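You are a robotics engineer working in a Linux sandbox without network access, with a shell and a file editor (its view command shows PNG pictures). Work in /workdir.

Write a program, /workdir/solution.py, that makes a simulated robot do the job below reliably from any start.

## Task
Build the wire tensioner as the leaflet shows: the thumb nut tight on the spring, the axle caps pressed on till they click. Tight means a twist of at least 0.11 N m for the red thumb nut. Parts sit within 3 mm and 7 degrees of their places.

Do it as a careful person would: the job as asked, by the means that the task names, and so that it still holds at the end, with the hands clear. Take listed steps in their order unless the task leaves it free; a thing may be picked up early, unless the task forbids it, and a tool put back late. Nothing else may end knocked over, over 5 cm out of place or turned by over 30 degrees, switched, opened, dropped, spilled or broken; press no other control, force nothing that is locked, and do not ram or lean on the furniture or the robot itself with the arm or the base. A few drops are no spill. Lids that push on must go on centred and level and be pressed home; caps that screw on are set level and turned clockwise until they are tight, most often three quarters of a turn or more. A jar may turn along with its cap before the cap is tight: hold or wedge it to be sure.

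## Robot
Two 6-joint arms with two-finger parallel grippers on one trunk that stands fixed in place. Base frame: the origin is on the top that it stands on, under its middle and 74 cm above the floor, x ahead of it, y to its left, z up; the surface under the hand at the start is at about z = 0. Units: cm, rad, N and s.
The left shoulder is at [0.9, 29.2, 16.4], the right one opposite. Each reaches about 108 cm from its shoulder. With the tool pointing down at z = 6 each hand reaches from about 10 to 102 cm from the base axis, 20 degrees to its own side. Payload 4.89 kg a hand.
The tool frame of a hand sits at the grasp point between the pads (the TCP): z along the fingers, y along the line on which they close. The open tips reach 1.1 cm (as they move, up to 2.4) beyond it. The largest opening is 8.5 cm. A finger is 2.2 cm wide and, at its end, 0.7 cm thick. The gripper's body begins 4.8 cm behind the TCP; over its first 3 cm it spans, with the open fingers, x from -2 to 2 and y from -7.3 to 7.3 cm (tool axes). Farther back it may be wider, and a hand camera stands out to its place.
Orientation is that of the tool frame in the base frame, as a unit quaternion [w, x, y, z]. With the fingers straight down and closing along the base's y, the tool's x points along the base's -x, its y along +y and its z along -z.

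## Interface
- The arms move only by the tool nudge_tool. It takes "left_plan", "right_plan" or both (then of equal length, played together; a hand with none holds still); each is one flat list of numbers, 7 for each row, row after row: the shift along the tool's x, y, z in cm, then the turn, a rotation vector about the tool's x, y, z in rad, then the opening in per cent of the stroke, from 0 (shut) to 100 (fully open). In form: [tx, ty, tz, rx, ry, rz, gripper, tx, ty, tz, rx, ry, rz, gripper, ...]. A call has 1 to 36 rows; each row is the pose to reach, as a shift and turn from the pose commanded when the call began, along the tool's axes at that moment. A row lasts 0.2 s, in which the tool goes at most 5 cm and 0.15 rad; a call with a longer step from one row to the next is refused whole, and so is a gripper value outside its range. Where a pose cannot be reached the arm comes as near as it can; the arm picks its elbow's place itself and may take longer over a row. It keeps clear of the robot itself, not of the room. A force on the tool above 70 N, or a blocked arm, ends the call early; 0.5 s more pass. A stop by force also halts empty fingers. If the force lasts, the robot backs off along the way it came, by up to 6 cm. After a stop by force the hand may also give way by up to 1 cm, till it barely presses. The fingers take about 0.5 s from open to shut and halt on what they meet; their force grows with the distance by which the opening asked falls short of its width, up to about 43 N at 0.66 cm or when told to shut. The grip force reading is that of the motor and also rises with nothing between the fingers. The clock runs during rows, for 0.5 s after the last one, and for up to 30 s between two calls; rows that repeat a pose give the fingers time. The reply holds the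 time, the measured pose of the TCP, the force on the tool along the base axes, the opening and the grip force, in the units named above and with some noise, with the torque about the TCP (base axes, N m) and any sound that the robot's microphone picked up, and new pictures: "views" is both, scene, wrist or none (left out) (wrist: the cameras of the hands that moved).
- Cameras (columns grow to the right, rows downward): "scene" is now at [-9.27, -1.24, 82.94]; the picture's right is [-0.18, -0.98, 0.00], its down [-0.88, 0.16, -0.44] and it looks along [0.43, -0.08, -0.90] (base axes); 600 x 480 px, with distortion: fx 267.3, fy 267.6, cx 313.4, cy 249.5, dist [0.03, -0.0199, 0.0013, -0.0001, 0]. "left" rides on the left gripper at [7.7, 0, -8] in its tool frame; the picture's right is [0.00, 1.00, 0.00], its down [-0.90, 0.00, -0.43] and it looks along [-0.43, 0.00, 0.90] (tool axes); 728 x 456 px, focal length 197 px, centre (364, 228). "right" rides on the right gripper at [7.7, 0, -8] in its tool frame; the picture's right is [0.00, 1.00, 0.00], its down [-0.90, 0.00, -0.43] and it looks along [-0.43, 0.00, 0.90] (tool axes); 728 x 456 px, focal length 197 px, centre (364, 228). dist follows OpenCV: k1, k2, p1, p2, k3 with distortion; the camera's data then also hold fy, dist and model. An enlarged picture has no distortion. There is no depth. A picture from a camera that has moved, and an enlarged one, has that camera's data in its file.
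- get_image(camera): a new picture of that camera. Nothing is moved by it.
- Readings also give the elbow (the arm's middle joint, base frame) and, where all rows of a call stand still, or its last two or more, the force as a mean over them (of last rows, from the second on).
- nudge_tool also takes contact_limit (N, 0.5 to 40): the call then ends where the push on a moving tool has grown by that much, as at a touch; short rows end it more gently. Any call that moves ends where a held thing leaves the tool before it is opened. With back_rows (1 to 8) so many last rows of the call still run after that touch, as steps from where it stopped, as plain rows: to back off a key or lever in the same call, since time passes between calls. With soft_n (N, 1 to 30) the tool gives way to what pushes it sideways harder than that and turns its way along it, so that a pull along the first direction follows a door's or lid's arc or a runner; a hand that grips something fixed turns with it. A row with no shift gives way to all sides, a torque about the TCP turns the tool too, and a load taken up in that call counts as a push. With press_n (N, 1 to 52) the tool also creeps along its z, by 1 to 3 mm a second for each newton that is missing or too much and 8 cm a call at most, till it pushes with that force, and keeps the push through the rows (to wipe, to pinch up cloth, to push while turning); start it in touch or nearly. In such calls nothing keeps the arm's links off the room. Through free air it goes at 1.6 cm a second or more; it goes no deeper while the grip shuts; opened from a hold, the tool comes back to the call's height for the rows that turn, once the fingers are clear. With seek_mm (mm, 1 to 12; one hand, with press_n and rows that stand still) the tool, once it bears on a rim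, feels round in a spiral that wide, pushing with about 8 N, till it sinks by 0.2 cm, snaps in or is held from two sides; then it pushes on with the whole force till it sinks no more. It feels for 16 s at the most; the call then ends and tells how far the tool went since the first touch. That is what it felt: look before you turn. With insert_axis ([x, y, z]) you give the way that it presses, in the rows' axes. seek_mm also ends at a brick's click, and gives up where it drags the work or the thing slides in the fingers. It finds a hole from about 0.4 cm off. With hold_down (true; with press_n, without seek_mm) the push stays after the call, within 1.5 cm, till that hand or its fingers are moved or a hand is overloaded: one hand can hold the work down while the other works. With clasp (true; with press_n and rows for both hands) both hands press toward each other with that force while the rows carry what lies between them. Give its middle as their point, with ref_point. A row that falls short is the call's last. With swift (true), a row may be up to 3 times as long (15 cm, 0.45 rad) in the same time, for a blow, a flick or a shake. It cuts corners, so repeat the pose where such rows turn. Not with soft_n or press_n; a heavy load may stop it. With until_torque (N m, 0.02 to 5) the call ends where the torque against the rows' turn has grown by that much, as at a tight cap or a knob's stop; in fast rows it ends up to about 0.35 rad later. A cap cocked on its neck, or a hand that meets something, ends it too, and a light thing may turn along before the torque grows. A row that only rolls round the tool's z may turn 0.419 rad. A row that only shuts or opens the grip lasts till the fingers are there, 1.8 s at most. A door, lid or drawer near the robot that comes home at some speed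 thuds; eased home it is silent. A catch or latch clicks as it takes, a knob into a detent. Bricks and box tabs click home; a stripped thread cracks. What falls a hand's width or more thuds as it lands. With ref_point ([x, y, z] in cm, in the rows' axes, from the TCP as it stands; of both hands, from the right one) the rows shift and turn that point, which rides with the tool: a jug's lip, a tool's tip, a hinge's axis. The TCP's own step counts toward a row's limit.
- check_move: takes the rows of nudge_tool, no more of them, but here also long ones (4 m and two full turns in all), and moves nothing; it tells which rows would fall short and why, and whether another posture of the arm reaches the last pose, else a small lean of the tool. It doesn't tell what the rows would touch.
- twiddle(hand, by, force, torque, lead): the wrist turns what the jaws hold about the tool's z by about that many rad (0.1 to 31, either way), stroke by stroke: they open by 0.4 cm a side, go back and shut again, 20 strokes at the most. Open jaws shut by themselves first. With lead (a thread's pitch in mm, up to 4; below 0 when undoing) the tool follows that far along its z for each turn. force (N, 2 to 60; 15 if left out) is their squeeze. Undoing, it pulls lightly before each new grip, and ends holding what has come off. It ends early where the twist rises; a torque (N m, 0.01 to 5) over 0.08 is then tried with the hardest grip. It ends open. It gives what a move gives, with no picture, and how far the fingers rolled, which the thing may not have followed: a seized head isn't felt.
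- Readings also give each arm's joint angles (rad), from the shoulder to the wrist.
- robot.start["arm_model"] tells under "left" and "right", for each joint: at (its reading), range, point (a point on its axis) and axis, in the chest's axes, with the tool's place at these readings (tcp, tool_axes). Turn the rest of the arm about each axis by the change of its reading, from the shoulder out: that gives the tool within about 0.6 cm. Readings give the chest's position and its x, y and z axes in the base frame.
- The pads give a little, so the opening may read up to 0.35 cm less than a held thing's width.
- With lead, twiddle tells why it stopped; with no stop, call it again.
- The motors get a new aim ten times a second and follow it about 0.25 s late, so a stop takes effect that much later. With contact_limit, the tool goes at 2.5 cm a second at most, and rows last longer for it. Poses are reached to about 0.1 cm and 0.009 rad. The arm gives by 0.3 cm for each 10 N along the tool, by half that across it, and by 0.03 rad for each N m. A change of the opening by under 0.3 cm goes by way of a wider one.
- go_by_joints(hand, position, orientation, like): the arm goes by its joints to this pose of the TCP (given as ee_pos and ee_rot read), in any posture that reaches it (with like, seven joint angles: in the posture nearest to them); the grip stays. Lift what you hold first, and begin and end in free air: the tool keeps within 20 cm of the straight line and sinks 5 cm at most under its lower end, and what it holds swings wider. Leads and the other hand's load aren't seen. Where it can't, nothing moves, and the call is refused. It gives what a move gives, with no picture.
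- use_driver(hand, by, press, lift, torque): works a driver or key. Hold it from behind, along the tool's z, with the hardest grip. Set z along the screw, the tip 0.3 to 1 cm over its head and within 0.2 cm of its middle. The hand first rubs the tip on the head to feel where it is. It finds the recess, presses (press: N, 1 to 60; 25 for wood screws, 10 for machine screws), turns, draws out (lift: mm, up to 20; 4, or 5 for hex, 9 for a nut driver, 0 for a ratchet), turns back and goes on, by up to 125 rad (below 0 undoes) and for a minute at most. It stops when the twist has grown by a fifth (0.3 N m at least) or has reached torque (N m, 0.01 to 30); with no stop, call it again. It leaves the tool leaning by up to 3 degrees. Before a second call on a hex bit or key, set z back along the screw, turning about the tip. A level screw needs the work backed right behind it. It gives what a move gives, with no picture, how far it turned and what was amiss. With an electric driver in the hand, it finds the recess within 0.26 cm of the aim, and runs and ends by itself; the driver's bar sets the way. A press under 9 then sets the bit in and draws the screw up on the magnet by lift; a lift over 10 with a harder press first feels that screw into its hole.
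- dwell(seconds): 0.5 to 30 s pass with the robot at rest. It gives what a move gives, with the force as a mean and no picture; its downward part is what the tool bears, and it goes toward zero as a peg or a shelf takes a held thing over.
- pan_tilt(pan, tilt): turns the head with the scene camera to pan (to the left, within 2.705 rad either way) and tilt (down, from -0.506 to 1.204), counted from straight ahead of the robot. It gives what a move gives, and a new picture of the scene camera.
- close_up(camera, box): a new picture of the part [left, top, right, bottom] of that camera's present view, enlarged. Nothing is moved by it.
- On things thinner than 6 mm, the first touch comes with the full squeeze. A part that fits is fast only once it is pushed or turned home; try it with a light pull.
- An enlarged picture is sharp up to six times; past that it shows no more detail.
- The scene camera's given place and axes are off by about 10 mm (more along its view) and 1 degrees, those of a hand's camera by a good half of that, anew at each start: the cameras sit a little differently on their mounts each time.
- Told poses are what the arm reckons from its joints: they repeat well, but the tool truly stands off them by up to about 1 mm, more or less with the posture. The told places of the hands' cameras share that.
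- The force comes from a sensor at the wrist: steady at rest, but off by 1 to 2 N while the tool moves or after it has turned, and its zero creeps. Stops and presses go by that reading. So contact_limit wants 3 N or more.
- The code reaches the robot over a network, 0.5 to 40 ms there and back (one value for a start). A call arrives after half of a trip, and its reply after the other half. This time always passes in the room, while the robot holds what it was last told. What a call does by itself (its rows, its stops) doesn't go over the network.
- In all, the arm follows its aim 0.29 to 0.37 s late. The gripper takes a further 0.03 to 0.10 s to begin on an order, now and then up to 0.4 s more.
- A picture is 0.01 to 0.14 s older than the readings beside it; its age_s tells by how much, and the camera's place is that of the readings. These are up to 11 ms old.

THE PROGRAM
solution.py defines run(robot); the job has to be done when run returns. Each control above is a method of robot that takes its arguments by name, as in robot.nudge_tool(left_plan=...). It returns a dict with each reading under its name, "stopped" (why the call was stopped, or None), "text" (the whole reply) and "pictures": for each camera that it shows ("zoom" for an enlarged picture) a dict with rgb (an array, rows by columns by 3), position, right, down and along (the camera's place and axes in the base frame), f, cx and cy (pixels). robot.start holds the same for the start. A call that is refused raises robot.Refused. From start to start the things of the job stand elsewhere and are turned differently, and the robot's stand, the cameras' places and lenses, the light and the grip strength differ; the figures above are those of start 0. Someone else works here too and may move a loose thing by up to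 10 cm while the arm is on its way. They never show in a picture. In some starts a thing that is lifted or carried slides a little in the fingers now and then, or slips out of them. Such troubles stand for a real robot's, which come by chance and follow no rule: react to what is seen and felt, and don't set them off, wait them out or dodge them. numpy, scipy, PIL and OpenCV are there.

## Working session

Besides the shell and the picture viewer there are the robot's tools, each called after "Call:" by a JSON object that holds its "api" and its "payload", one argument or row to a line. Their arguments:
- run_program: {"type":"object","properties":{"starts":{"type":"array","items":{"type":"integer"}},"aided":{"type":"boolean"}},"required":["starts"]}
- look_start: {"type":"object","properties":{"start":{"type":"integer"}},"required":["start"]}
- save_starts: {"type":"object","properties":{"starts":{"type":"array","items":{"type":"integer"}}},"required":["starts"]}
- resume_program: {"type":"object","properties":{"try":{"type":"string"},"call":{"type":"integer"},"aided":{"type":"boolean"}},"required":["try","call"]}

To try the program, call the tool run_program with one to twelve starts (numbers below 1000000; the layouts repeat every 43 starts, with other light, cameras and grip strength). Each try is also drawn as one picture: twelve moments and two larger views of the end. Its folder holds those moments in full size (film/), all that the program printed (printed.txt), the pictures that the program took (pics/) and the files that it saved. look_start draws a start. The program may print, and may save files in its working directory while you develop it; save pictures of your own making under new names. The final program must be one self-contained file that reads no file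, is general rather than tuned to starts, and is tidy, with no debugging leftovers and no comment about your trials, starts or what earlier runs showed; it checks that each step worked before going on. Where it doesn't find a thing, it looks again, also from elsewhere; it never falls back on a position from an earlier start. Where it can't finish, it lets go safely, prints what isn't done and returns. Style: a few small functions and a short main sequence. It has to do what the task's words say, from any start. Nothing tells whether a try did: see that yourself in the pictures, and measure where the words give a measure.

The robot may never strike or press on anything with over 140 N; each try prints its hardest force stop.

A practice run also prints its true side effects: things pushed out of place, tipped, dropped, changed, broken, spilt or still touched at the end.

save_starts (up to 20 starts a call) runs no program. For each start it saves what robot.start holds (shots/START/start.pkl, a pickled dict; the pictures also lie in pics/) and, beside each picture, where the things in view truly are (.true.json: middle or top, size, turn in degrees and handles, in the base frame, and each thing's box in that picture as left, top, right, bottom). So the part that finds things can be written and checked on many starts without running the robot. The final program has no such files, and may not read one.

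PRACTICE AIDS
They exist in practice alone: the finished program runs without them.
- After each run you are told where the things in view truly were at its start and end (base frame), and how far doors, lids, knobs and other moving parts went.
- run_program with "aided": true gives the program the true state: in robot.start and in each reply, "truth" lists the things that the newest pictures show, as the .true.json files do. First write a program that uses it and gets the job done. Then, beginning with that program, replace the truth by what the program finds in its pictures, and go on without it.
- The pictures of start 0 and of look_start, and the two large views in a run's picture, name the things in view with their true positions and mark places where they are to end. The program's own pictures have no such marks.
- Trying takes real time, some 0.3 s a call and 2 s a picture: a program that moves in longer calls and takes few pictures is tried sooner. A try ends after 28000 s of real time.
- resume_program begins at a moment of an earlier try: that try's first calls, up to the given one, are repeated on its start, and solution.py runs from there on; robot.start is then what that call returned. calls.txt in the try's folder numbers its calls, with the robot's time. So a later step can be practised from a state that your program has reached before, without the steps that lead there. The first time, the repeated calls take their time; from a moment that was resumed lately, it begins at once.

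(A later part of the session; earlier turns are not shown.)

```bash
cd /workdir; cat src/a_geometry.py src/b_fitting.py src/c_parts.py
```

```text
"""Builds the wire tensioner: guide, felt pads, disc, spring, thumb nut, pulleys, axle caps.

The hand cameras find everything: colour gives candidates, and shape models fitted to the edges in
several views give poses. One arm works while the other stands parked. Units are cm, rad and N;
a pose is a 4 x 4 matrix, and most functions also take a stack of them.
"""
import itertools
import re
from collections import Counter, namedtuple
from contextlib import suppress
from functools import partial

import cv2
import numpy as np
from numpy.linalg import inv, norm
from scipy.spatial.transform import Rotation

X, Y, Z = np.eye(3)


class Trouble(Exception):
    """A step did not work."""


class NoWay(Trouble):
    """The arm finds no clear way."""


# ---------------------------------------------------------------- geometry

def pose(place=(0, 0, 0), turn=(0, 0, 0)):
    place, turn = np.broadcast_arrays(np.asarray(place, float), np.asarray(turn, float))
    T = np.tile(np.eye(4), place.shape[:-1] + (1, 1))
    T[..., :3, :3] = Rotation.from_rotvec(turn.reshape(-1, 3).copy()).as_matrix().reshape(T[..., :3, :3].shape)
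    T[..., :3, 3] = place
    return T


def about(axis, angles):
    return pose(turn=np.multiply.outer(angles, axis))


def place_of(T):
    return T[..., :3, 3]


def turn_of(T):
    return Rotation.from_matrix(T[..., :3, :3]).as_rotvec()


def yaw_of(T):
    return np.arctan2(T[..., 1, 0], T[..., 0, 0])


def tilt_of(T):
    return np.arccos(np.clip(T[..., 2, 2], -1, 1))


def apply(T, points):
    return np.asarray(points, float) @ np.swapaxes(T[..., :3, :3], -1, -2) + (
        place_of(T)[..., None, :] if T.ndim > 2 else place_of(T))


def products(*stacks):
    """Every product of one pose from each stack, the first stack varying slowest."""
    result = np.eye(4)[None]
    for stack in stacks:
        result = (result[:, None] @ np.reshape(stack, (1, -1, 4, 4))).reshape(-1, 4, 4)
    return result


def unit(v):
    return v / (norm(v, axis=-1, keepdims=True) + 1e-12)


def wrap(angle):
    return (angle + np.pi) % (2 * np.pi) - np.pi


def circle(count):
    return np.arange(count) * 2 * np.pi / count


def grid(*axes):
    return np.array(list(itertools.product(*axes)), float)


class Solid:
    """A box, or a cylinder along its z."""

    def __init__(self, T, half, is_round=False):
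        self.T, self.half, self.is_round = T, np.asarray(half, float), is_round

    def moved(self, T):
        return Solid(T @ self.T, self.half, self.is_round)

    def distance(self, points):
        p = (points - place_of(self.T)) @ self.T[:3, :3]
        if self.is_round:
            q = np.stack([np.hypot(p[..., 0], p[..., 1]), np.abs(p[..., 2])], -1) - self.half[1:]
        else:
            q = np.abs(p) - self.half
        return norm(np.maximum(q, 0), axis=-1) + np.minimum(q.max(-1), 0)


def box(length, width, low, high, at=(0, 0)):
    return Solid(pose([*at, (low + high) / 2]), [length / 2, width / 2, (high - low) / 2])


def cylinder(diameter, low, high, at=(0, 0)):
    return Solid(pose([*at, (low + high) / 2]), [diameter / 2, diameter / 2, (high - low) / 2], True)


def corners(solid, levels=2):
    """Points along the upright edges of a box or round a cylinder, at so many levels."""
    plan = [(np.cos(a), np.sin(a)) for a in circle(24)] if solid.is_round else grid([-1, 1], [-1, 1])
    return apply(solid.T, [(x, y, z) for z in np.linspace(-1, 1, levels) for x, y in plan] * solid.half)


def distance(solids, points):
    return np.min([solid.distance(points) for solid in solids] + [np.full(points.shape[:-1], 99.0)], 0)


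def hidden(points, eye, solids):
    """Which points have a solid between them and the eye."""
    if not solids:
        return np.zeros(len(points), bool)
    frames, half = np.array([s.T for s in solids]), np.array([s.half for s in solids])[..., None] - 0.01
    turned = np.swapaxes(frames[:, :3, :3], 1, 2)
    start, way = turned @ (points.T - frames[:, :3, 3:]), turned @ (eye - points).T + 1e-9
    middle, spread = -start / way, np.abs(half / way)
    enter, leave = np.maximum((middle - spread).max(1), 0), np.minimum((middle + spread).min(1), 1)
    nearest = np.clip(-(start * way)[:, :2].sum(1) / (way[:, :2] ** 2).sum(1), enter, leave)
    aside = np.hypot(start[:, 0] + nearest * way[:, 0], start[:, 1] + nearest * way[:, 1])
    return ((enter < leave) & ((aside < half[:, 0]) | [[not s.is_round] for s in solids])).any(0)

# ---------------------------------------------------------------- fitting shapes to pictures

class View:
    """A picture of a hand camera, with the camera's pose."""

    def __init__(self, picture, arm):
        self.arm = arm
        self.rgb = picture["rgb"].astype(np.float32)
        self.f, self.centre = picture["f"], np.array([picture["cx"], picture["cy"]]) - 0.5
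        self.told = pose(picture["position"])
        axes = np.array([picture[axis] for axis in ("right", "down", "along")])
        self.told[:3, :3] = Rotation.from_matrix(axes.T).as_matrix()
        self.tool = self.told @ inv(CAMERA)
        self.gripper = [solid.moved(self.tool) for solid in gripper_solids(arm.read("finger_gap"))]
        self.slopes = {}

    @property
    def camera(self):
        return self.told @ self.arm.mount

    def project(self, points, mount=None):
        camera = self.camera if mount is None else self.told @ mount
        local = (points - place_of(camera)) @ camera[:3, :3]
        return self.centre + self.f * local[..., :2] / np.maximum(local[..., 2:], 0.1)

    def scale(self, point):
        """Pixels for each cm at a point."""
        return self.f / max((point - place_of(self.camera)) @ self.camera[:3, 2], 1.0)

    def frames(self, points):
        pixels = self.project(points)
        return ((pixels > 2) & (pixels < np.array(self.rgb.shape[1::-1]) - 3)).all(-1)

    def shows(self, points, solids=()):
        """Which points are in the picture, and hidden neither by the gripper nor by the solids."""
        return self.frames(points) & ~hidden(points, place_of(self.camera), [*self.gripper, *solids])

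    def slope(self, pixels, normals, blur):
        """How strong an edge runs across the normals at the pixels, from 0 to 1."""
        blur = max(0.8, 2 ** (round(2 * np.log2(blur)) / 2))
        if blur not in self.slopes:
            light = np.sqrt(cv2.GaussianBlur(self.rgb, (0, 0), blur) + 4)
            grey = light.mean(2, keepdims=True)
            light = (grey + 2 * (light - grey)) * blur
            self.slopes[blur] = [np.int16(500 * cv2.Sobel(light, -1, *order, ksize=1)) for order in ((1, 0), (0, 1))]
        dx, dy = (sample(image, pixels) / np.float32(500) for image in self.slopes[blur])
        across = norm(dx * normals[..., :1] + dy * normals[..., 1:], axis=-1)
        along = norm(dx * normals[..., 1:] - dy * normals[..., :1], axis=-1)
        strength = np.maximum(across - along, 0)
        return strength / (strength + 1.0)


def sample(image, pixels):
    flat = pixels.reshape(-1, pixels.shape[-2], 2).astype(np.float32)
    return cv2.remap(image, flat, None, cv2.INTER_LINEAR).reshape(pixels.shape[:-1] + (-1,))


class Shape:
    """Solids, and circles drawn on them, whose edges a picture shows; the bulk is what to keep clear of."""

    def __init__(self, solids, rings=(), spacing=0.12, bulk=None):
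        self.solids, self.spacing, self.bulk = solids, spacing, bulk or solids
        pieces = [self.ring(pose(z * Z), diameter / 2) for diameter, z in rings]
        for solid, end in itertools.product(solids, (-1, 1)):
            if solid.is_round:
                pieces.append(self.ring(solid.T @ pose(end * solid.half * Z), solid.half[0]))
            else:
                pieces += [self.edge(solid.T, *solid.half * np.roll([[-1, end, other], [1, end, other]], axis, 1))
                           for other in (-1, 1) for axis in range(3)]
        self.fixed = np.concatenate(pieces)

    def ring(self, T, radius):
        angles = circle(max(12, int(2 * np.pi * radius / self.spacing)))
        outward = np.stack([np.cos(angles), np.sin(angles), 0 * angles], 1)
        return np.stack([apply(T, radius * outward), np.cross(Z, outward) @ T[:3, :3].T], 1)

    def edge(self, T, start, end):
        count = max(1, int(norm(end - start) / self.spacing))
        points = apply(T, start + np.outer((np.arange(count) + 0.5) / count, end - start))
        return np.stack([points, np.tile(T[:3, :3] @ unit(end - start), (count, 1))], 1)

    def outline(self, T, view, others=()):
        """The edge points that the view shows of the shape at T, and their directions, in its own frame."""
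        eye, pieces = apply(inv(T), place_of(view.camera)), [self.fixed]
        for solid in self.solids:
            x, y, _ = apply(inv(solid.T), eye)
            if solid.is_round and np.hypot(x, y) > 1.5 * solid.half[0]:
                for angle in np.arctan2(y, x) + np.array([-1, 1]) * np.arccos(solid.half[0] / np.hypot(x, y)):
                    flank = solid.half * [np.cos(angle), np.sin(angle), 1]
                    pieces.append(self.edge(solid.T, flank * [1, 1, -1], flank))
        edges = np.concatenate(pieces)
        edges = edges[~hidden(edges[:, 0], eye, self.solids)]
        edges = edges[view.shows(apply(T, edges[:, 0]), others)]
        return edges[:, 0], edges[:, 1]


def drawn(shape, T, view, others):
    """The shape's edge points in its own frame, their pixels and their normals in the picture."""
    points, directions = shape.outline(T, view, others)
    pixels = view.project(apply(T, points))
    ahead = unit(view.project(apply(T, points + 0.01 * directions)) - pixels)
    return points, pixels, ahead[:, ::-1] * [1, -1]


def match(shape, T, views, blur, shifts=np.zeros((1, 3)), others=()):
    """How well the shape's edges lie on the views' edges, for each shift of the pose."""
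    total, count = np.zeros(len(shifts)), 10
    for view in views:
        points, _, normals = drawn(shape, T, view, others)
        every = max(1, int(blur / shape.spacing))
        if len(points):
            pixels = view.project(apply(T, points[::every]) + shifts[:, None])
            total += every * view.slope(pixels, normals[::every], blur * view.scale(place_of(T))).sum(1)
            count += every * len(points[::every])
    return total / count


def nearest_edges(shape, T, view, reach, others):
    """Edge points of the shape, each with the picture's edge nearest to it and a weight."""
    points, pixels, normals = drawn(shape, T, view, others)
    if not len(points):
        return points, pixels, normals, np.zeros(0)
    reach = max(reach * view.scale(place_of(T)), 2.5)
    steps = np.linspace(-reach, reach, 17)
    strength = view.slope(pixels[:, None] + steps[:, None] * normals[:, None], normals[:, None], reach / 5)
    before, at, after = strength[:, :-2], strength[:, 1:-1], strength[:, 2:]
    peaks = at * (at >= before) * (at > after) * (1 - 0.6 * (steps[1:-1] / reach) ** 2)
    best = np.arange(len(points)), peaks.argmax(1)
    between = 0.5 * (after[best] - before[best]) / np.maximum(2 * at[best] - before[best] - after[best], 1e-6)
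    offsets = steps[1:-1][best[1]] + np.clip(between, -0.5, 0.5) * (steps[1] - steps[0])
    return points, pixels + offsets[:, None] * normals, normals / reach, peaks[best]


def refine(shape, views, model, spread, reaches, others=()):
    """Fits model(numbers) -> (pose, camera mount or None) to the edges; spread is each number's prior."""
    numbers, prior = np.zeros(len(spread)), np.diag(1 / np.square(spread))
    for reach in reaches:
        T, mount = model(numbers)
        if mount is not None:
            views[0].arm.mount = mount
        found = [nearest_edges(shape, T, view, reach, others) for view in views]
        weights = np.concatenate([edges[3] for edges in found])

        def misses(numbers):
            T, mount = model(numbers)
            return np.concatenate([((view.project(apply(T, points), mount) - pixels) * normals).sum(1)
                                   for view, (points, pixels, normals, _) in zip(views, found)])

        miss = misses(numbers)
        slopes = np.stack([(misses(numbers + step) - miss) / 1e-4 for step in 1e-4 * np.eye(len(numbers))], 1)
        change = np.zeros(len(numbers))
        for width in (1.0, 0.5, 0.3, 0.3):
            weighted = slopes.T * weights / (1 + ((miss + slopes @ change) / width) ** 2) ** 2
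            change = -np.linalg.solve(weighted @ slopes + prior, weighted @ miss + prior @ numbers)
        numbers += change
    return model(numbers)


def narrowing(reach):
    return np.geomspace(reach, 0.05, 7)


def fit(shape, T, views, reach, spread=(1, 1, 1, 0.5, 0.5, 0.5), frame=np.eye(4), others=()):
    """Refines a pose; spread tells how freely it may shift along and turn about the frame's axes."""
    pivot = frame.copy()
    pivot[:3, 3] = place_of(T)
    free = np.flatnonzero(spread)

    def model(numbers):
        move = np.zeros(6)
        move[free] = numbers
        return pivot @ pose(move[:3], move[3:]) @ inv(pivot) @ T, None

    return refine(shape, views, model, np.asarray(spread)[free], narrowing(reach), others)[0]


# ---------------------------------------------------------------- the things of the job

PLATE_TOP, SEAT_TOP, STUD_TOP, COLLAR_TOP, AXLE_TOP, SOCKET_TOP = 1.6, 2.2, 8.2, 2.4, 4.8, 3.0
STUD, MIDDLE_AXLE, CORNER_AXLE, SOCKET = (-3.0, 1.4), (2.2, -1.8), (5.6, 2.2), (-6.6, -2.4)
AXLES = (MIDDLE_AXLE, CORNER_AXLE)
PLATE = Shape([box(15.95, 9.95, 0.16, 1.54), box(1.44, 1.84, 1.54, SOCKET_TOP, SOCKET),
               cylinder(3.6, 1.54, 2.12, STUD), cylinder(0.55, 2.12, 6.25, STUD), cylinder(0.6, 6.25, 8.1, STUD),
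               *[cylinder(1.17, 1.54, 2.3, axle) for axle in AXLES],
               *[cylinder(0.58, 2.3, 4.75, axle) for axle in AXLES]], spacing=0.2)
BRAKE_BOARD = Shape([box(20, 17, 0, 0.8), cylinder(0.6, 0.8, 1.6, (-6.3, -4.7))], spacing=0.3)
PULLEY_BOARD = Shape([box(20, 17, 0, 0.8), box(1.6, 2.05, 0.8, 2.1, (6.7, 0))], spacing=0.3)
LEAFLET_FOOT = pose([0, -9.4, 0], -0.46 * X)
LEAFLET = Shape([box(42, 0.1, 0, 29.6).moved(LEAFLET_FOOT)], spacing=0.5,
                bulk=[box(42, 12, 0, 29.6, (0, 5.9)).moved(LEAFLET_FOOT), box(42, 19.3, 0, 0.5)])
LEAFLET_BERTH = box(45, 13, 7, 31, (0, 5.2)).moved(LEAFLET_FOOT)  # the arms give the light sheet more room
UPRIGHT, LYING, INVERTED = about(Y, np.array([0, np.pi / 2, np.pi]))


class Kind(Shape):
    """A kind of part. Its frame is at its middle, with z upward as it is to sit."""

    def __init__(self, name, colour, solids, rings=(), band=None, reversible=False):
        super().__init__(solids, rings)
        self.name, self.colour, self.reversible, self.is_round = name, colour, reversible, solids[0].is_round
        self.corners = np.concatenate([corners(solid) for solid in solids])
        self.radius, self.height = self.corners[:, 1].max(), np.ptp(self.corners[:, 2])
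        self.band = band or (2 * self.radius, -self.height / 2, self.height / 2)
        self.symmetries = about(Z, circle(24 if self.is_round else 2))
        cells = grid(*[np.arange(-half, half, 0.1) for half in self.corners.max(0) + 0.1])
        self.skin = cells[np.abs(distance(solids, cells) - 0.04) < 0.04]


def ring_kind(name, colour, width, height, diameters):
    rings = [(diameter, side * height / 2) for diameter in diameters for side in (-1, 1)]
    return Kind(name, colour, [cylinder(width, -height / 2, height / 2)], rings, reversible=True)


FELT = ring_kind("felt pad", "beige", 3.4, 0.88, [0.7])
SPRING = ring_kind("spring", "dark", 1.35, 1.75, [1.05])
NUT = ring_kind("thumb nut", "red", 2.35, 1.25, [0.76])
LARGE_PULLEY = ring_kind("large pulley", "dark", 4.4, 1.2, [1.41, 0.79])
SMALL_PULLEY = ring_kind("small pulley", "dark", 3.0, 1.2, [1.41, 0.79])
DISC = Kind("pressure disc", "steel", [cylinder(3.58, -0.6, -0.42), cylinder(2.0, -0.42, 0.58)],
            [(0.8, 0.58), (0.8, -0.6)], band=(2.0, -0.3, 0.6))
CAP = Kind("axle cap", "yellow", [cylinder(1.4, -0.8, 0.56), cylinder(1.0, 0.775, 0.78)],
           [(0.7, -0.8), (1.41, 0.3)], band=(1.4, -0.8, 0.6))
GUIDE = Kind("wire guide", "steel", [box(0.96, 1.95, -0.4, 1.8), box(0.6, 1.0, -1.8, -0.4),
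                                     cylinder(1.15, -0.55, 0.55).moved(pose(0.72 * Z) @ LYING)], band=(2.0, -0.3, 1.7))
EYELET = np.array([(side * 0.57, 0.42 * np.cos(a), 0.72 + 0.42 * np.sin(a)) for side in (-1, 1) for a in circle(12)])
KINDS = (NUT, CAP, LARGE_PULLEY, SMALL_PULLEY, SPRING, FELT, DISC, GUIDE)


class Thing:
    """A shape at a pose."""

    def __init__(self, shape, T, score=1.0):
        self.shape, self.T, self.score, self.place = shape, T, score, place_of(T)
        self.solids = [solid.moved(T) for solid in shape.bulk]


def solids_of(things):
    return [solid for thing in things for solid in thing.solids]
```

```bash
cd /workdir; cat src/d_robot.py src/e_finding.py
```

```text
# ---------------------------------------------------------------- the robot's body

SIDES = {"left": 1, "right": -1}
BASE_X, BASE_Y, SHOULDER_Z = 6.0, 42.0, 16.4
UPPER_ARM, FOREARM, SIDE_STEP, WRIST_STEP, HAND_LENGTH = 42.5, 39.2, 13.4, 10.0, 24.2
FULL_GAP, FINGER_HALF_WIDTH, TIP_EDGE = 8.5, 1.1, 0.93
ROLL_LIMIT, REARMOST = 2.95, -1.9
PARKED, READY = (-1.5, 22.0, 71.0), (-0.85, 48.0, 36.0)
FOLDING = [(41.5, 54.0), (33.0, 64.5)]  # reach and height on the way up with the elbow over the base, off the walls
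DOWN = about(Y, np.pi)
CAMERA = pose([7.68, 0, -7.97]) @ about(Y, -0.4445) @ about(Z, np.pi / 2)
MAST = [cylinder(11, 0, 5.5), cylinder(8, 0, 10), box(16, 5.6, 9.3, 12), box(22, 22, 70, 95, (-10, 0)),
        cylinder(4.6, 0, 66).moved(pose([-1, 0, 10], -0.15 * Y))]
BASES = [cylinder(diameter, 0, high, (BASE_X, side * BASE_Y))
         for side in SIDES.values() for diameter, high in ((15.4, 4), (13, 24))]
PARKED_ARMS = [box(20, 14, 9, 65, (BASE_X - 10, side * BASE_Y)) for side in SIDES.values()]
GUARDS = [cylinder(diameter, 0, high, (BASE_X, side * BASE_Y))  # the robot keeps its open hand out of these
          for side in SIDES.values() for diameter, high in ((21.6, 7.5), (18, 25.5))]


def tip_reach(gap):
    """How far the finger tips stand out beyond the TCP."""
    return np.interp(gap, [2.1, 3.4, 4.7, 6.4, 8.5], [2.41, 2.33, 2.14, 1.77, 1.1])


def finger_balls(gap):
    """Balls (x, y, z, radius) in the tool frame that cover the pads."""
    y, tip = gap / 2, tip_reach(gap)
    balls = [(x, y + dy, tip, 0) for x in np.linspace(-1, 1, 5) * FINGER_HALF_WIDTH for dy in (0, 0.7)]
    balls += [(x, y + 0.55, tip - back, 0.65) for x in (-0.55, 0.55) for back in (0.9, 1.9, 2.9)]
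    return np.concatenate([balls, np.array(balls) * [1, -1, 1, 1]])


def hand_balls(gap):
    """Balls in the tool frame that cover the links, the gripper's body and its box, the camera and the wrist."""
    knuckle = np.array([0, gap / 2 + 1.4, tip_reach(gap) - 4.9, 1.9])
    side = np.concatenate([np.linspace(knuckle, [0, 5.6, -7.8, 1.9], 4),
                           [(0, 1.5, -7.8, 3), (-4.1, 1, -9.3, 1.8), (-4.1, 1, -11, 1.8)]])
    middle = [(0, 0, z, 4.3) for z in (-10.5, -14, -17.5, -21)] + [(7.9, 0, -9.5, 2.8), (5, 0, -12, 2.2)]
    return np.concatenate([side, side * [1, -1, 1, 1], middle])


def gripper_solids(gap):
    """What of the gripper hides things from its camera, in the tool frame."""
    y, tip = gap / 2, tip_reach(gap)
    pads = [box(2.4, 1.3, tip - 4, tip + 0.1, (0, side * (y + 0.65))) for side in (-1, 1)]
    links = [box(4.0, 4.5, -9, tip - 3.7, (0, side * (y + 1.75))) for side in (-1, 1)]
    return [box(4.4, 8, -14, -4.6), *pads, *links]


def in_base(T, balls):
    points = apply(T, balls[:, :3])
    return np.concatenate([points, np.broadcast_to(balls[:, 3:], points.shape[:-1] + (1,))], -1)


class Posture:
    """Where the links of an arm are for a stack of tool poses."""

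    def __init__(self, side, T):
        self.shoulder = np.array([BASE_X, side * BASE_Y, SHOULDER_Z])
        self.wrist = place_of(T) - HAND_LENGTH * T[:, :3, 2]
        dx, dy, _ = (self.wrist - self.shoulder).T
        self.azimuth = np.arctan2(side * dy, dx) + np.arcsin(SIDE_STEP / np.maximum(np.hypot(dx, dy), SIDE_STEP))
        c, s = np.cos(self.azimuth), np.sin(self.azimuth)
        ahead, self.inward = np.stack([c, side * s, 0 * c], 1), np.stack([s, -side * c, 0 * c], 1)
        outward = unit(side * np.cross(self.inward, T[:, :3, 2]))
        self.roll = np.arctan2((outward * T[:, :3, 1]).sum(1), -(outward * T[:, :3, 0]).sum(1))
        self.knob = self.wrist - WRIST_STEP * outward
        self.forearm_end = self.knob - SIDE_STEP * self.inward
        reach, rise = ((self.forearm_end - self.shoulder) * ahead).sum(1), self.knob[:, 2] - SHOULDER_Z
        span = np.hypot(reach, rise)
        lift = np.arctan2(rise, reach) + np.arccos(
            np.clip((UPPER_ARM ** 2 + span ** 2 - FOREARM ** 2) / (2 * UPPER_ARM * span), -1, 1))
        self.elbow = self.shoulder + UPPER_ARM * (np.cos(lift)[:, None] * ahead + np.sin(lift)[:, None] * Z)
        self.reach = ((place_of(T) - self.shoulder) * ahead).sum(1)
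        self.leeway = np.min([10 * (ROLL_LIMIT - np.abs(self.roll)), span - 16, 3 * (80.6 - span), reach - 8,
                              20 * (self.azimuth - REARMOST)], 0)

    @staticmethod
    def chain(start, end, count, radius):
        points = np.linspace(start, end, count, axis=1)
        return np.concatenate([points, np.full(points.shape[:-1] + (1,), radius)], -1)

    def upper_balls(self):
        joint = self.shoulder + SIDE_STEP * self.inward
        return np.concatenate([self.chain(self.shoulder + 0 * joint, joint, 4, 7.0),
                               self.chain(joint, self.elbow + SIDE_STEP * self.inward, 10, 6.0)], 1)

    def lower_balls(self):
        return np.concatenate([self.chain(self.wrist, self.knob, 3, 5.6),
                               self.chain(self.knob, self.forearm_end, 3, 5.6),
                               self.chain(self.forearm_end, self.elbow, 9, 5.2)], 1)


def polar_pose(side, azimuth, reach, height):
    """The tool pointing down with its camera toward the arm's base; the azimuth counts outward."""
    c, s = np.cos(azimuth), np.sin(azimuth)
    place = [BASE_X + reach * c + SIDE_STEP * s, side * (BASE_Y + reach * s - SIDE_STEP * c), height]
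    return pose(place, side * azimuth * Z) @ DOWN


def ball_gaps(these, those):
    between = norm(these[..., :, None, :3] - those[..., None, :, :3], axis=-1)
    return (between - these[..., :, None, 3] - those[..., None, :, 3]).min((-1, -2))


def line(side, start, end, step=4.0):
    """Poses from start to end, rolling the way that the wrist's range allows."""
    ends = Posture(side, np.array([start, end]))
    natural = side * np.diff(ends.azimuth)[0] - np.diff(ends.roll)[0]
    w, _, _, z = np.roll(Rotation.from_matrix(end[:3, :3] @ start[:3, :3].T).as_quat(), 1)
    swing = natural + wrap(2 * np.arctan2(z, w) - natural)
    lean = turn_of(about(Z, -swing) @ end @ inv(start))
    shift = place_of(end) - place_of(start)
    count = int(max(norm(shift) / step, (abs(swing) + norm(lean)) / 0.13)) + 1
    share = np.arange(1, count + 1) / count
    path = about(Z, share * swing) @ about(lean, share) @ start
    path[:, :3, 3] = place_of(start) + np.outer(share, shift)
    return path


def raised(T, height):
    """The pose lifted straight up to that height, if it is lower."""
    return pose(max(height - T[2, 3], 0) * Z) @ T


class Arm:
    """One arm with its gripper and its camera."""

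    def __init__(self, robot, name):
        self.robot, self.name, self.side = robot, name, SIDES[name]
        self.reply, self.opening = robot.start, FULL_GAP
        self.clicked = False  # whether a cap has been heard to click on, and not to pop off again
        self.mount = np.eye(4)  # how the camera sits off its told place
        self.near_error = 0.0  # how far along the tool's x the camera misplaces what is between the fingers
        self.missed = []  # tool poses that it has lately failed to get to
        self.table = self.plate = None  # the table's colour and the plate's pose, as this arm sees them
        self.held, self.span = None, 0  # the part between the fingers, in the tool frame, and its width
        self.glimpse = None  # the latest view of that part

    def read(self, what):
        return self.reply[f"{self.name}_{what}"]

    def ask(self, control, **arguments):
        try:
            return getattr(self.robot, control)(**arguments)
        except self.robot.Refused as refusal:
            raise Trouble(f"{control} was refused: {refusal}") from None

    def call(self, control, **arguments):
        """Runs a control that moves the arm; returns why it was stopped, or None."""
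        self.reply = self.ask(control, **arguments)
        for sound in re.findall(r"snap|click|pop", "".join(re.findall(r"heard:.*", self.reply["text"]))):
            self.clicked = sound != "pop"
        return self.reply["stopped"]

    @property
    def tool(self):
        T = pose(self.read("ee_pos"))
        T[:3, :3] = Rotation.from_quat(np.roll(self.read("ee_rot"), -1)).as_matrix()
        return T

    @property
    def load(self):
        """What it holds, in the base frame, as a list."""
        return [Thing(self.held.shape, self.tool @ self.held.T)] if self.held else []

    def range_to(self, places):
        return norm((places - [BASE_X, self.side * BASE_Y, 0])[..., :2], axis=-1)

    def is_at(self, T, within):
        miss = inv(T) @ self.tool
        return max(norm(place_of(miss)), 13 * norm(turn_of(miss))) < within

    def has_missed(self, T):
        return any(norm((T - other) * [6, 6, 6, 1]) < 3 for other in self.missed)

    def rows(self, path):
        local = inv(self.tool) @ np.array(path)
        turns = turn_of(local)
        for before, turn in zip(turns, turns[1:]):
            if norm(turn - before) > np.pi:
                turn -= 2 * np.pi * unit(turn)
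        grip = np.full((len(local), 1), np.clip(100 * self.opening / FULL_GAP, 0, 100))
        return {f"{self.name}_plan": np.hstack([place_of(local), turns, grip]).ravel().tolist()}

    def can_follow(self, path):
        some = path[::-(len(path) // 30 + 1)][::-1]
        with suppress(Trouble):
            return "every row is in reach" in self.ask("check_move", **self.rows(some))["text"]
        return False

    def follow(self, path):
        for first in range(0, len(path), 20):
            stretch = list(path[first:first + 20])
            stopped = self.call("nudge_tool", **self.rows(stretch + stretch[-1:]))
            if not stopped and not self.is_at(stretch[-1], 0.5) and self.is_at(stretch[-1], 1.5):
                stopped = self.call("nudge_tool", **self.rows(stretch[-1:] * 2))
            if stopped or not self.is_at(stretch[-1], 0.8):
                raise Trouble(f"the {self.name} arm did not get there: {stopped or 'it fell short'}")

    def straight(self, goal, step=3.0):
        self.follow(line(self.side, self.tool, goal, step))

    def feel_to(self, goal, force=5):
        """Goes slowly toward the goal until it touches something; returns the distance that is left."""
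        path = line(self.side, self.tool, goal, max(0.25, norm(place_of(goal - self.tool)) / 32))
        self.call("nudge_tool", **self.rows([*path, goal]), contact_limit=force)
        return norm(place_of(goal - self.tool))

    def press(self, force, **options):
        """Pushes straight down."""
        down = (-self.tool[2, :3]).tolist()
        return self.call("nudge_tool", **self.rows([self.tool] * 6), press_n=force, insert_axis=down, **options)

    def grip(self, opening):
        self.opening = opening
        self.call("nudge_tool", **self.rows([self.tool] * 3))

    def sweep(self, *stations):
        """Goes round its own base through stations (azimuth, reach, height)."""
        path = [self.tool]
        for station in stations:
            path += list(line(self.side, path[-1], polar_pose(self.side, *station)))
        self.follow(path[1:])

    def park(self):
        """Swings in over the table and folds up over its own base, out of the other arm's way."""
        if norm(place_of(self.tool - polar_pose(self.side, *PARKED))) < 2:
            return
        posture, height = Posture(self.side, self.tool[None]), self.tool[2, 3]
        azimuth, reach = posture.azimuth[0], posture.reach[0]
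        if azimuth > 0.5:
            self.sweep(*[(a, reach, height) for a in np.linspace(azimuth, 0.3, 8)[1:]])
        self.straight(raised(self.tool, 40))
        azimuths = np.linspace(np.clip(azimuth, READY[0], 0), PARKED[0], 8)
        self.sweep(*[(azimuths[0], *station) for station in FOLDING], *[(a, *PARKED[1:]) for a in azimuths])

    def unpark(self):
        self.sweep(*[(a, *PARKED[1:]) for a in np.linspace(PARKED[0], READY[0], 4)],
                   *[(READY[0], *station) for station in FOLDING[::-1]], READY)

    def view(self, target=None, radius=None):
        """A picture of the hand camera: the whole of it, or enlarged round a target."""
        if target is None:
            return View(self.ask("get_image", camera=self.name)["pictures"][self.name], self)
        x, y, z = apply(inv(self.tool @ CAMERA @ self.mount), target)
        whole = self.robot.start["pictures"][self.name]
        size = np.array(whole["rgb"].shape[1::-1])
        half = size * np.clip(whole["f"] * radius * norm([x, y, z]) / z ** 2 / size[1], 1 / 12, 1 / 2)
        middle = np.clip(size / 2 + whole["f"] * np.array([x, y]) / z, half, size - half)
        frame = [int(round(v)) for v in (*(middle - half), *(middle + half))]
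        return View(self.ask("close_up", camera=self.name, box=frame)["pictures"]["zoom"], self)


# ---------------------------------------------------------------- finding things

CELL = 0.1
COLOURS = ("red", "yellow", "dark", "beige", "steel")
LIKELY, SURE = 0.15, 0.42


def table_colour(view):
    pixels = view.rgb.reshape(-1, 3)
    red, green, blue = pixels.T
    return np.median(pixels[(green > 1.12 * red) & (green > 1.03 * blue) & (green > 40)], 0)


def tints(view, points):
    """How much lighter, redder and bluer than the table the view is at the points."""
    soft = cv2.GaussianBlur(view.rgb, (0, 0), max(0.7, 0.06 * view.scale(points.reshape(-1, 3).mean(0))))
    red, green, blue = np.log((sample(soft, view.project(points)) + 3) / (view.arm.table + 3)).T
    return (red + green + blue).T / 3, (red - green).T, (blue - green).T


def is_pink(warm, cool):
    return (warm > 0.33) & (warm < 0.7) & (cool > 0.03)


def search(shape, T, views, half, yaws, blur, keep=4):
    """The poses near T, standing on the table, at which the shape fits the views best."""
    steps = np.arange(-half, half + 0.01, blur * 1.5)
    shifts, found = grid(steps, steps, [0]), []
    for yaw in yaws:
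        scores = match(shape, T @ about(Z, yaw), views, blur, shifts)
        found.append((scores.max(), pose(shifts[scores.argmax()]) @ T @ about(Z, yaw)))
    found.sort(key=lambda entry: -entry[0])
    return [fit(shape, T, views, 3 * blur, (2, 2, 0, 0, 0, 0.2)) for _, T in found[:keep]]


def find_fixture(shape, T, views, half=10.0):
    poses = search(shape, T, views, half, np.linspace(-0.6, 0.6, 17), 0.4)
    return max((Thing(shape, T, match(shape, T, views, 0.12)[0]) for T in poses), key=lambda thing: thing.score)


def ground(fixtures, points, margin=0.0):
    """The height of the surface under the points: the table, or a board or the plate widened by the margin."""
    height = np.zeros(len(points))
    for thing in fixtures:
        slab = thing.solids[0]
        if thing.shape is not LEAFLET:
            over = slab.distance(points * [1, 1, 0] + slab.T[2, 3] * Z) <= margin
            height[over] = slab.T[2, 3] + slab.half[2]
    return height


def widened(mask, reach):
    size = 2 * round(reach / CELL) + 1
    return cv2.dilate(mask.astype(np.uint8), cv2.getStructuringElement(cv2.MORPH_ELLIPSE, (size, size))) > 0


def filled(mask, reach):
    """The mask with its small holes and gaps closed."""
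    return ~widened(~widened(mask, reach), reach)


def hull(mask):
    cells = np.zeros(mask.shape, np.uint8)
    if mask.any():
        cv2.fillConvexPoly(cells, cv2.convexHull(cv2.findNonZero(mask.astype(np.uint8))), 1)
    return cells > 0


def smoothed(image, reach):
    return cv2.GaussianBlur(image.astype(np.float32), (0, 0), reach / CELL)


class Chart:
    """A view laid flat on the table round a place; for each colour, where it shows and where it could."""

    def __init__(self, view, middle, half, fixtures, known, ignored):
        xs, ys = (np.arange(middle[k] - half[k], middle[k] + half[k], CELL) for k in (0, 1))
        self.view, self.eye = view, place_of(view.camera)
        self.points = np.stack(np.broadcast_arrays(xs[:, None], ys, 0.0), -1)
        light, warm, cool = tints(view, self.points)
        slabs = [thing.solids[0] for thing in fixtures if thing.shape is not LEAFLET]
        table = ~self.shadow(slabs)
        tops = self.shadow([Solid(slab.T @ pose(slab.half * Z), slab.half * [1, 1, 0] + 0.02) for slab in slabs])
        off_table = ~hull(~widened(table & ((np.hypot(warm, cool) > 0.12) | (light < -0.6)), 0.5))
        robot = view.gripper + MAST + BASES + PARKED_ARMS
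        covered = off_table | ~view.frames(self.points) | self.shadow(robot + ignored)
        uprights = self.shadow([solid for solid in solids_of([*fixtures, *known]) if solid not in slabs])
        plain = ~widened(covered | uprights, 0.4) & ~(widened(~table, 0.3) & widened(~tops, 0.3))
        sharp = np.hypot(*np.gradient(smoothed(light, 0.06), CELL)) * ~widened(~plain, 0.1)
        self.open = {"dark": plain, "beige": plain, "steel": plain}
        for colour in ("red", "yellow"):
            alike = [thing for thing in known if thing.shape.colour == colour]
            leaflet = [thing for thing in fixtures if thing.shape is LEAFLET]
            self.open[colour] = ~widened(covered | self.shadow(solids_of(alike + leaflet)), 0.4)
        unlike_ground = plain & ((sharp > 0.55) | (table & (warm > 0.13)) | is_pink(warm, cool))
        self.masks = {"red": warm > 0.8, "yellow": (cool < -0.35) & (warm > 0.15),
                      "dark": filled(plain & (light < -0.35) & (cool > 0.07), 0.5),
                      "beige": (warm - cool > 0.145) & (warm < 0.45) & (cool > -0.15) & (light > -0.4),
                      "steel": filled(unlike_ground, 0.5)}

    def shadow(self, solids):
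        """The cells that the solids hide."""
        cells = np.zeros(self.points.shape[:2], np.uint8)
        for solid in solids:
            points = corners(solid, 2 + int(solid.half[2])) - self.eye
            points = points[points[:, 2] < -1]
            flat = (self.eye - points * self.eye[2] / points[:, 2:] - self.points[0, 0])[:, 1::-1]
            if len(flat):
                cv2.fillConvexPoly(cells, cv2.convexHull(np.int32(flat * 16 / CELL)), 1, shift=4)
        return cells > 0

    def near(self, point, reach):
        return norm(self.points - point, axis=-1) < reach

    def lifted(self, point, height):
        """The point at that height on the line of sight to a point of the table."""
        return point + (self.eye - point) * height / self.eye[2]

    def agreement(self, thing, mask):
        """How well the mask fills the thing's outline and ends there, from 0 to 1."""
        inside, free = self.shadow(thing.solids), self.open[thing.shape.colour]
        margin = 0.6 if thing.shape.colour == "steel" else 0.2
        around = widened(inside, margin + 0.4) & ~widened(inside, margin)
        fill, spill = ((mask & cells & free).sum() / ((cells & free).sum() + 10) for cells in (inside, around))
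        return min(fill / 0.8, 1) * (1 - spill / 2)


def attitudes(kind):
    """Groups of ways in which a part may rest: upright, on the edge of something, upside down and lying."""
    ends = [UPRIGHT] if kind.reversible else [UPRIGHT, INVERTED]
    if not kind.is_round:
        return [*(about(Z, circle(24)[:12]) @ end for end in ends),
                *(about(Z, circle(24)) @ LYING @ about(Z, roll) for roll in (0, np.pi / 2))]
    return [*(end[None] for end in ends), *(about(Z, circle(8)) @ about(Y, 0.4) @ end for end in ends),
            about(Z, circle(20)[:10 * len(ends)]) @ LYING]


def rest_height(kind, T):
    return -(kind.corners @ T[2, :3]).min()


def settled(kind, T, views, fixtures):
    """The pose put flat on the ground and fitted there, where it nearly is so."""
    if kind.is_round:
        T = pose(place_of(T), np.arctan2(T[1, 2], T[0, 2]) * Z) @ about(Y, tilt_of(T))
    face = np.round(T[2, :3] * 0.51)
    flat = T @ pose(turn=np.cross(face, T[2, :3]))
    flat[2, 3] = rest_height(kind, flat) + ground(fixtures, place_of(T)[None])[0]
    level = np.ptp(ground(fixtures, apply(T, 1.2 * kind.corners))) == 0
    if face @ T[2, :3] < np.cos(0.25 if level else 0.11) or abs(flat[2, 3] - T[2, 3]) > 0.5:
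        return T
    return fit(kind, flat, views, 0.25, (1, 1, 0, 0, 0, 0.2), others=solids_of(fixtures))


def rough_fit(kind, T, eye, leading, views):
    """The pose shifted level to fit the leading views, then along the line of sight to fit all, and how well."""
    across = grid(*[np.linspace(-1, 1, 11)] * 2, [0])
    T = pose(across[match(kind, T, leading, 0.14, across).argmax()]) @ T
    along = np.outer([0, -0.3, 0.3, -0.6, 0.6, -0.9, 0.9], unit(eye - place_of(T)))
    scores = match(kind, T, views, 0.12, along) - 0.03 * norm(along, axis=1)
    return Thing(kind, pose(along[scores.argmax()]) @ T, scores.max())


def likelihood(kind, T, fixtures):
    """Less than 1 for a pose that is off the ground, sunk into it or upside down."""
    points = apply(T, kind.corners)
    least, most = ((points[:, 2] - ground(fixtures, points, margin)).min() for margin in (0.3, -0.3))
    doubt = [0.3, 0.6] @ (1 - np.exp(-4 * np.square([max(least, 0), min(most, 0)])))
    return (1 - doubt) * (0.9 if tilt_of(T) > 2.4 and not kind.reversible else 1)


def eyelet_weight(guide, views):
    """From 1 to 1.5, as clearly as a view shows the guide's pink eyelet: its grey edges alone are often faint."""
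    points = apply(guide.T, EYELET)
    pink = max((is_pink(*tints(view, points)[1:]) & view.shows(points, guide.solids)).sum() for view in views)
    return np.interp(pink, [1, 5], [1, 1.5])


def best_first(things):
    return sorted(things, key=lambda thing: -thing.score)


def locate(kind, chart, mask, seed, views, fixtures):
    """The part of that kind which fits best at a seed of the chart's mask."""
    for _ in range(4):
        seed = chart.points[mask & chart.near(seed, kind.height / 4 + kind.radius + 0.5)].mean(0)
    blocks = [solid for solid in solids_of(fixtures) if solid.distance(seed) < 8]
    floor, things = ground(fixtures, chart.lifted(seed, 1.5)[None])[0], []
    for group, leading in itertools.product(attitudes(kind), [[chart.view], views][:len(views)]):
        poses = [pose(chart.lifted(seed, floor + rest_height(kind, T))) @ T for T in group]
        for rough in best_first(rough_fit(kind, T, chart.eye, leading, views) for T in poses)[:2]:
            T = fit(kind, rough.T, views, 0.35, (0.5, 0.5, 0.2, 0.2, 0.2, 0.2), others=blocks)
            T = settled(kind, T, views, fixtures)
            score = match(kind, T, views, 0.04, others=blocks)[0] * likelihood(kind, T, fixtures)
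            things.append(Thing(kind, T, score * chart.agreement(Thing(kind, T), mask)))
    best = best_first(things)[0]
    return Thing(kind, best.T, best.score * eyelet_weight(best, views)) if kind is GUIDE else best


def darkness(T, views, mark, beside):
    """How much darker the upper side of one ring (radius, height) on a part shows than that of another."""
    outward = about(Z, circle(24))[:, :3, 0]
    rings = np.array([apply(T, radius * outward + height * Z) for radius, height in (mark, beside)])
    rings = rings[:, rings[0, :, 2] > T[2, 3] + 0.4]
    dark, light = np.ones(2) + sum(sample(view.rgb, view.project(rings)).sum((1, 2))
                                   for view in views if rings.size and view.shows(rings[0]).all())
    return 1 - dark / light


def right_way_up(thing, views, earlier):
    """The thing, turned over if need be: a cap by its groove or hole, a part with like ends as it was known to be."""
    kind, ways = thing.shape, [thing.T, thing.T @ INVERTED]
    if kind is not CAP:
        same = [old for old in earlier if old.shape is kind and norm(old.place - thing.place) < 3]
        over = kind.reversible and bool(same) and same[0].T[:3, 2] @ thing.T[:3, 2] < -0.5
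    elif abs(thing.T[2, 2]) > 0.7:
        upright = int(thing.T[2, 2] > 0)
        over = upright == (darkness(ways[upright], views, (0.15, -0.8), (0.47, -0.8)) > 0.1)
    else:
        over = np.argmax([max(darkness(T, views, (0.7, z), (0.7, z - 0.15)) for z in np.linspace(0.2, 0.4, 9))
                          for T in ways])
    return Thing(kind, ways[int(over)], thing.score)


def distinct(things):
    """The things without those that lie within a surer one, the surest first."""
    kept = []
    for thing in best_first(things):
        if distance(solids_of(kept), thing.place) > 0.3:
            kept.append(thing)
    return kept


def find_parts(charts, kinds, fixtures):
    """The parts that the charts show, the surest first."""
    found = []
    for colour, chart in itertools.product(COLOURS, charts):
        choice = [kind for kind in kinds if kind.colour == colour]
        sure = [thing for thing in found if thing.score > SURE or thing.shape.colour == colour]
        mask = chart.masks[colour] & chart.open[colour] & ~widened(chart.shadow(solids_of(sure)), 0.5)
        for _ in range(6 if choice else 0):
            density = smoothed(mask, 0.4)
            if density.max() < 0.55:
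                break
            seed = chart.points.reshape(-1, 3)[density.argmax()]
            views = [c.view for c in charts if c is chart or c.view.shows(chart.lifted(seed, 1.2)[None])[0]]
            thing = best_first(locate(kind, chart, mask, seed, views, fixtures) for kind in choice)[0]
            mask = mask & ~chart.near(seed, 1.2)
            if thing.score > LIKELY:
                found.append(thing)
                mask &= ~widened(chart.shadow(thing.solids), 0.5)
    return distinct(found)
```

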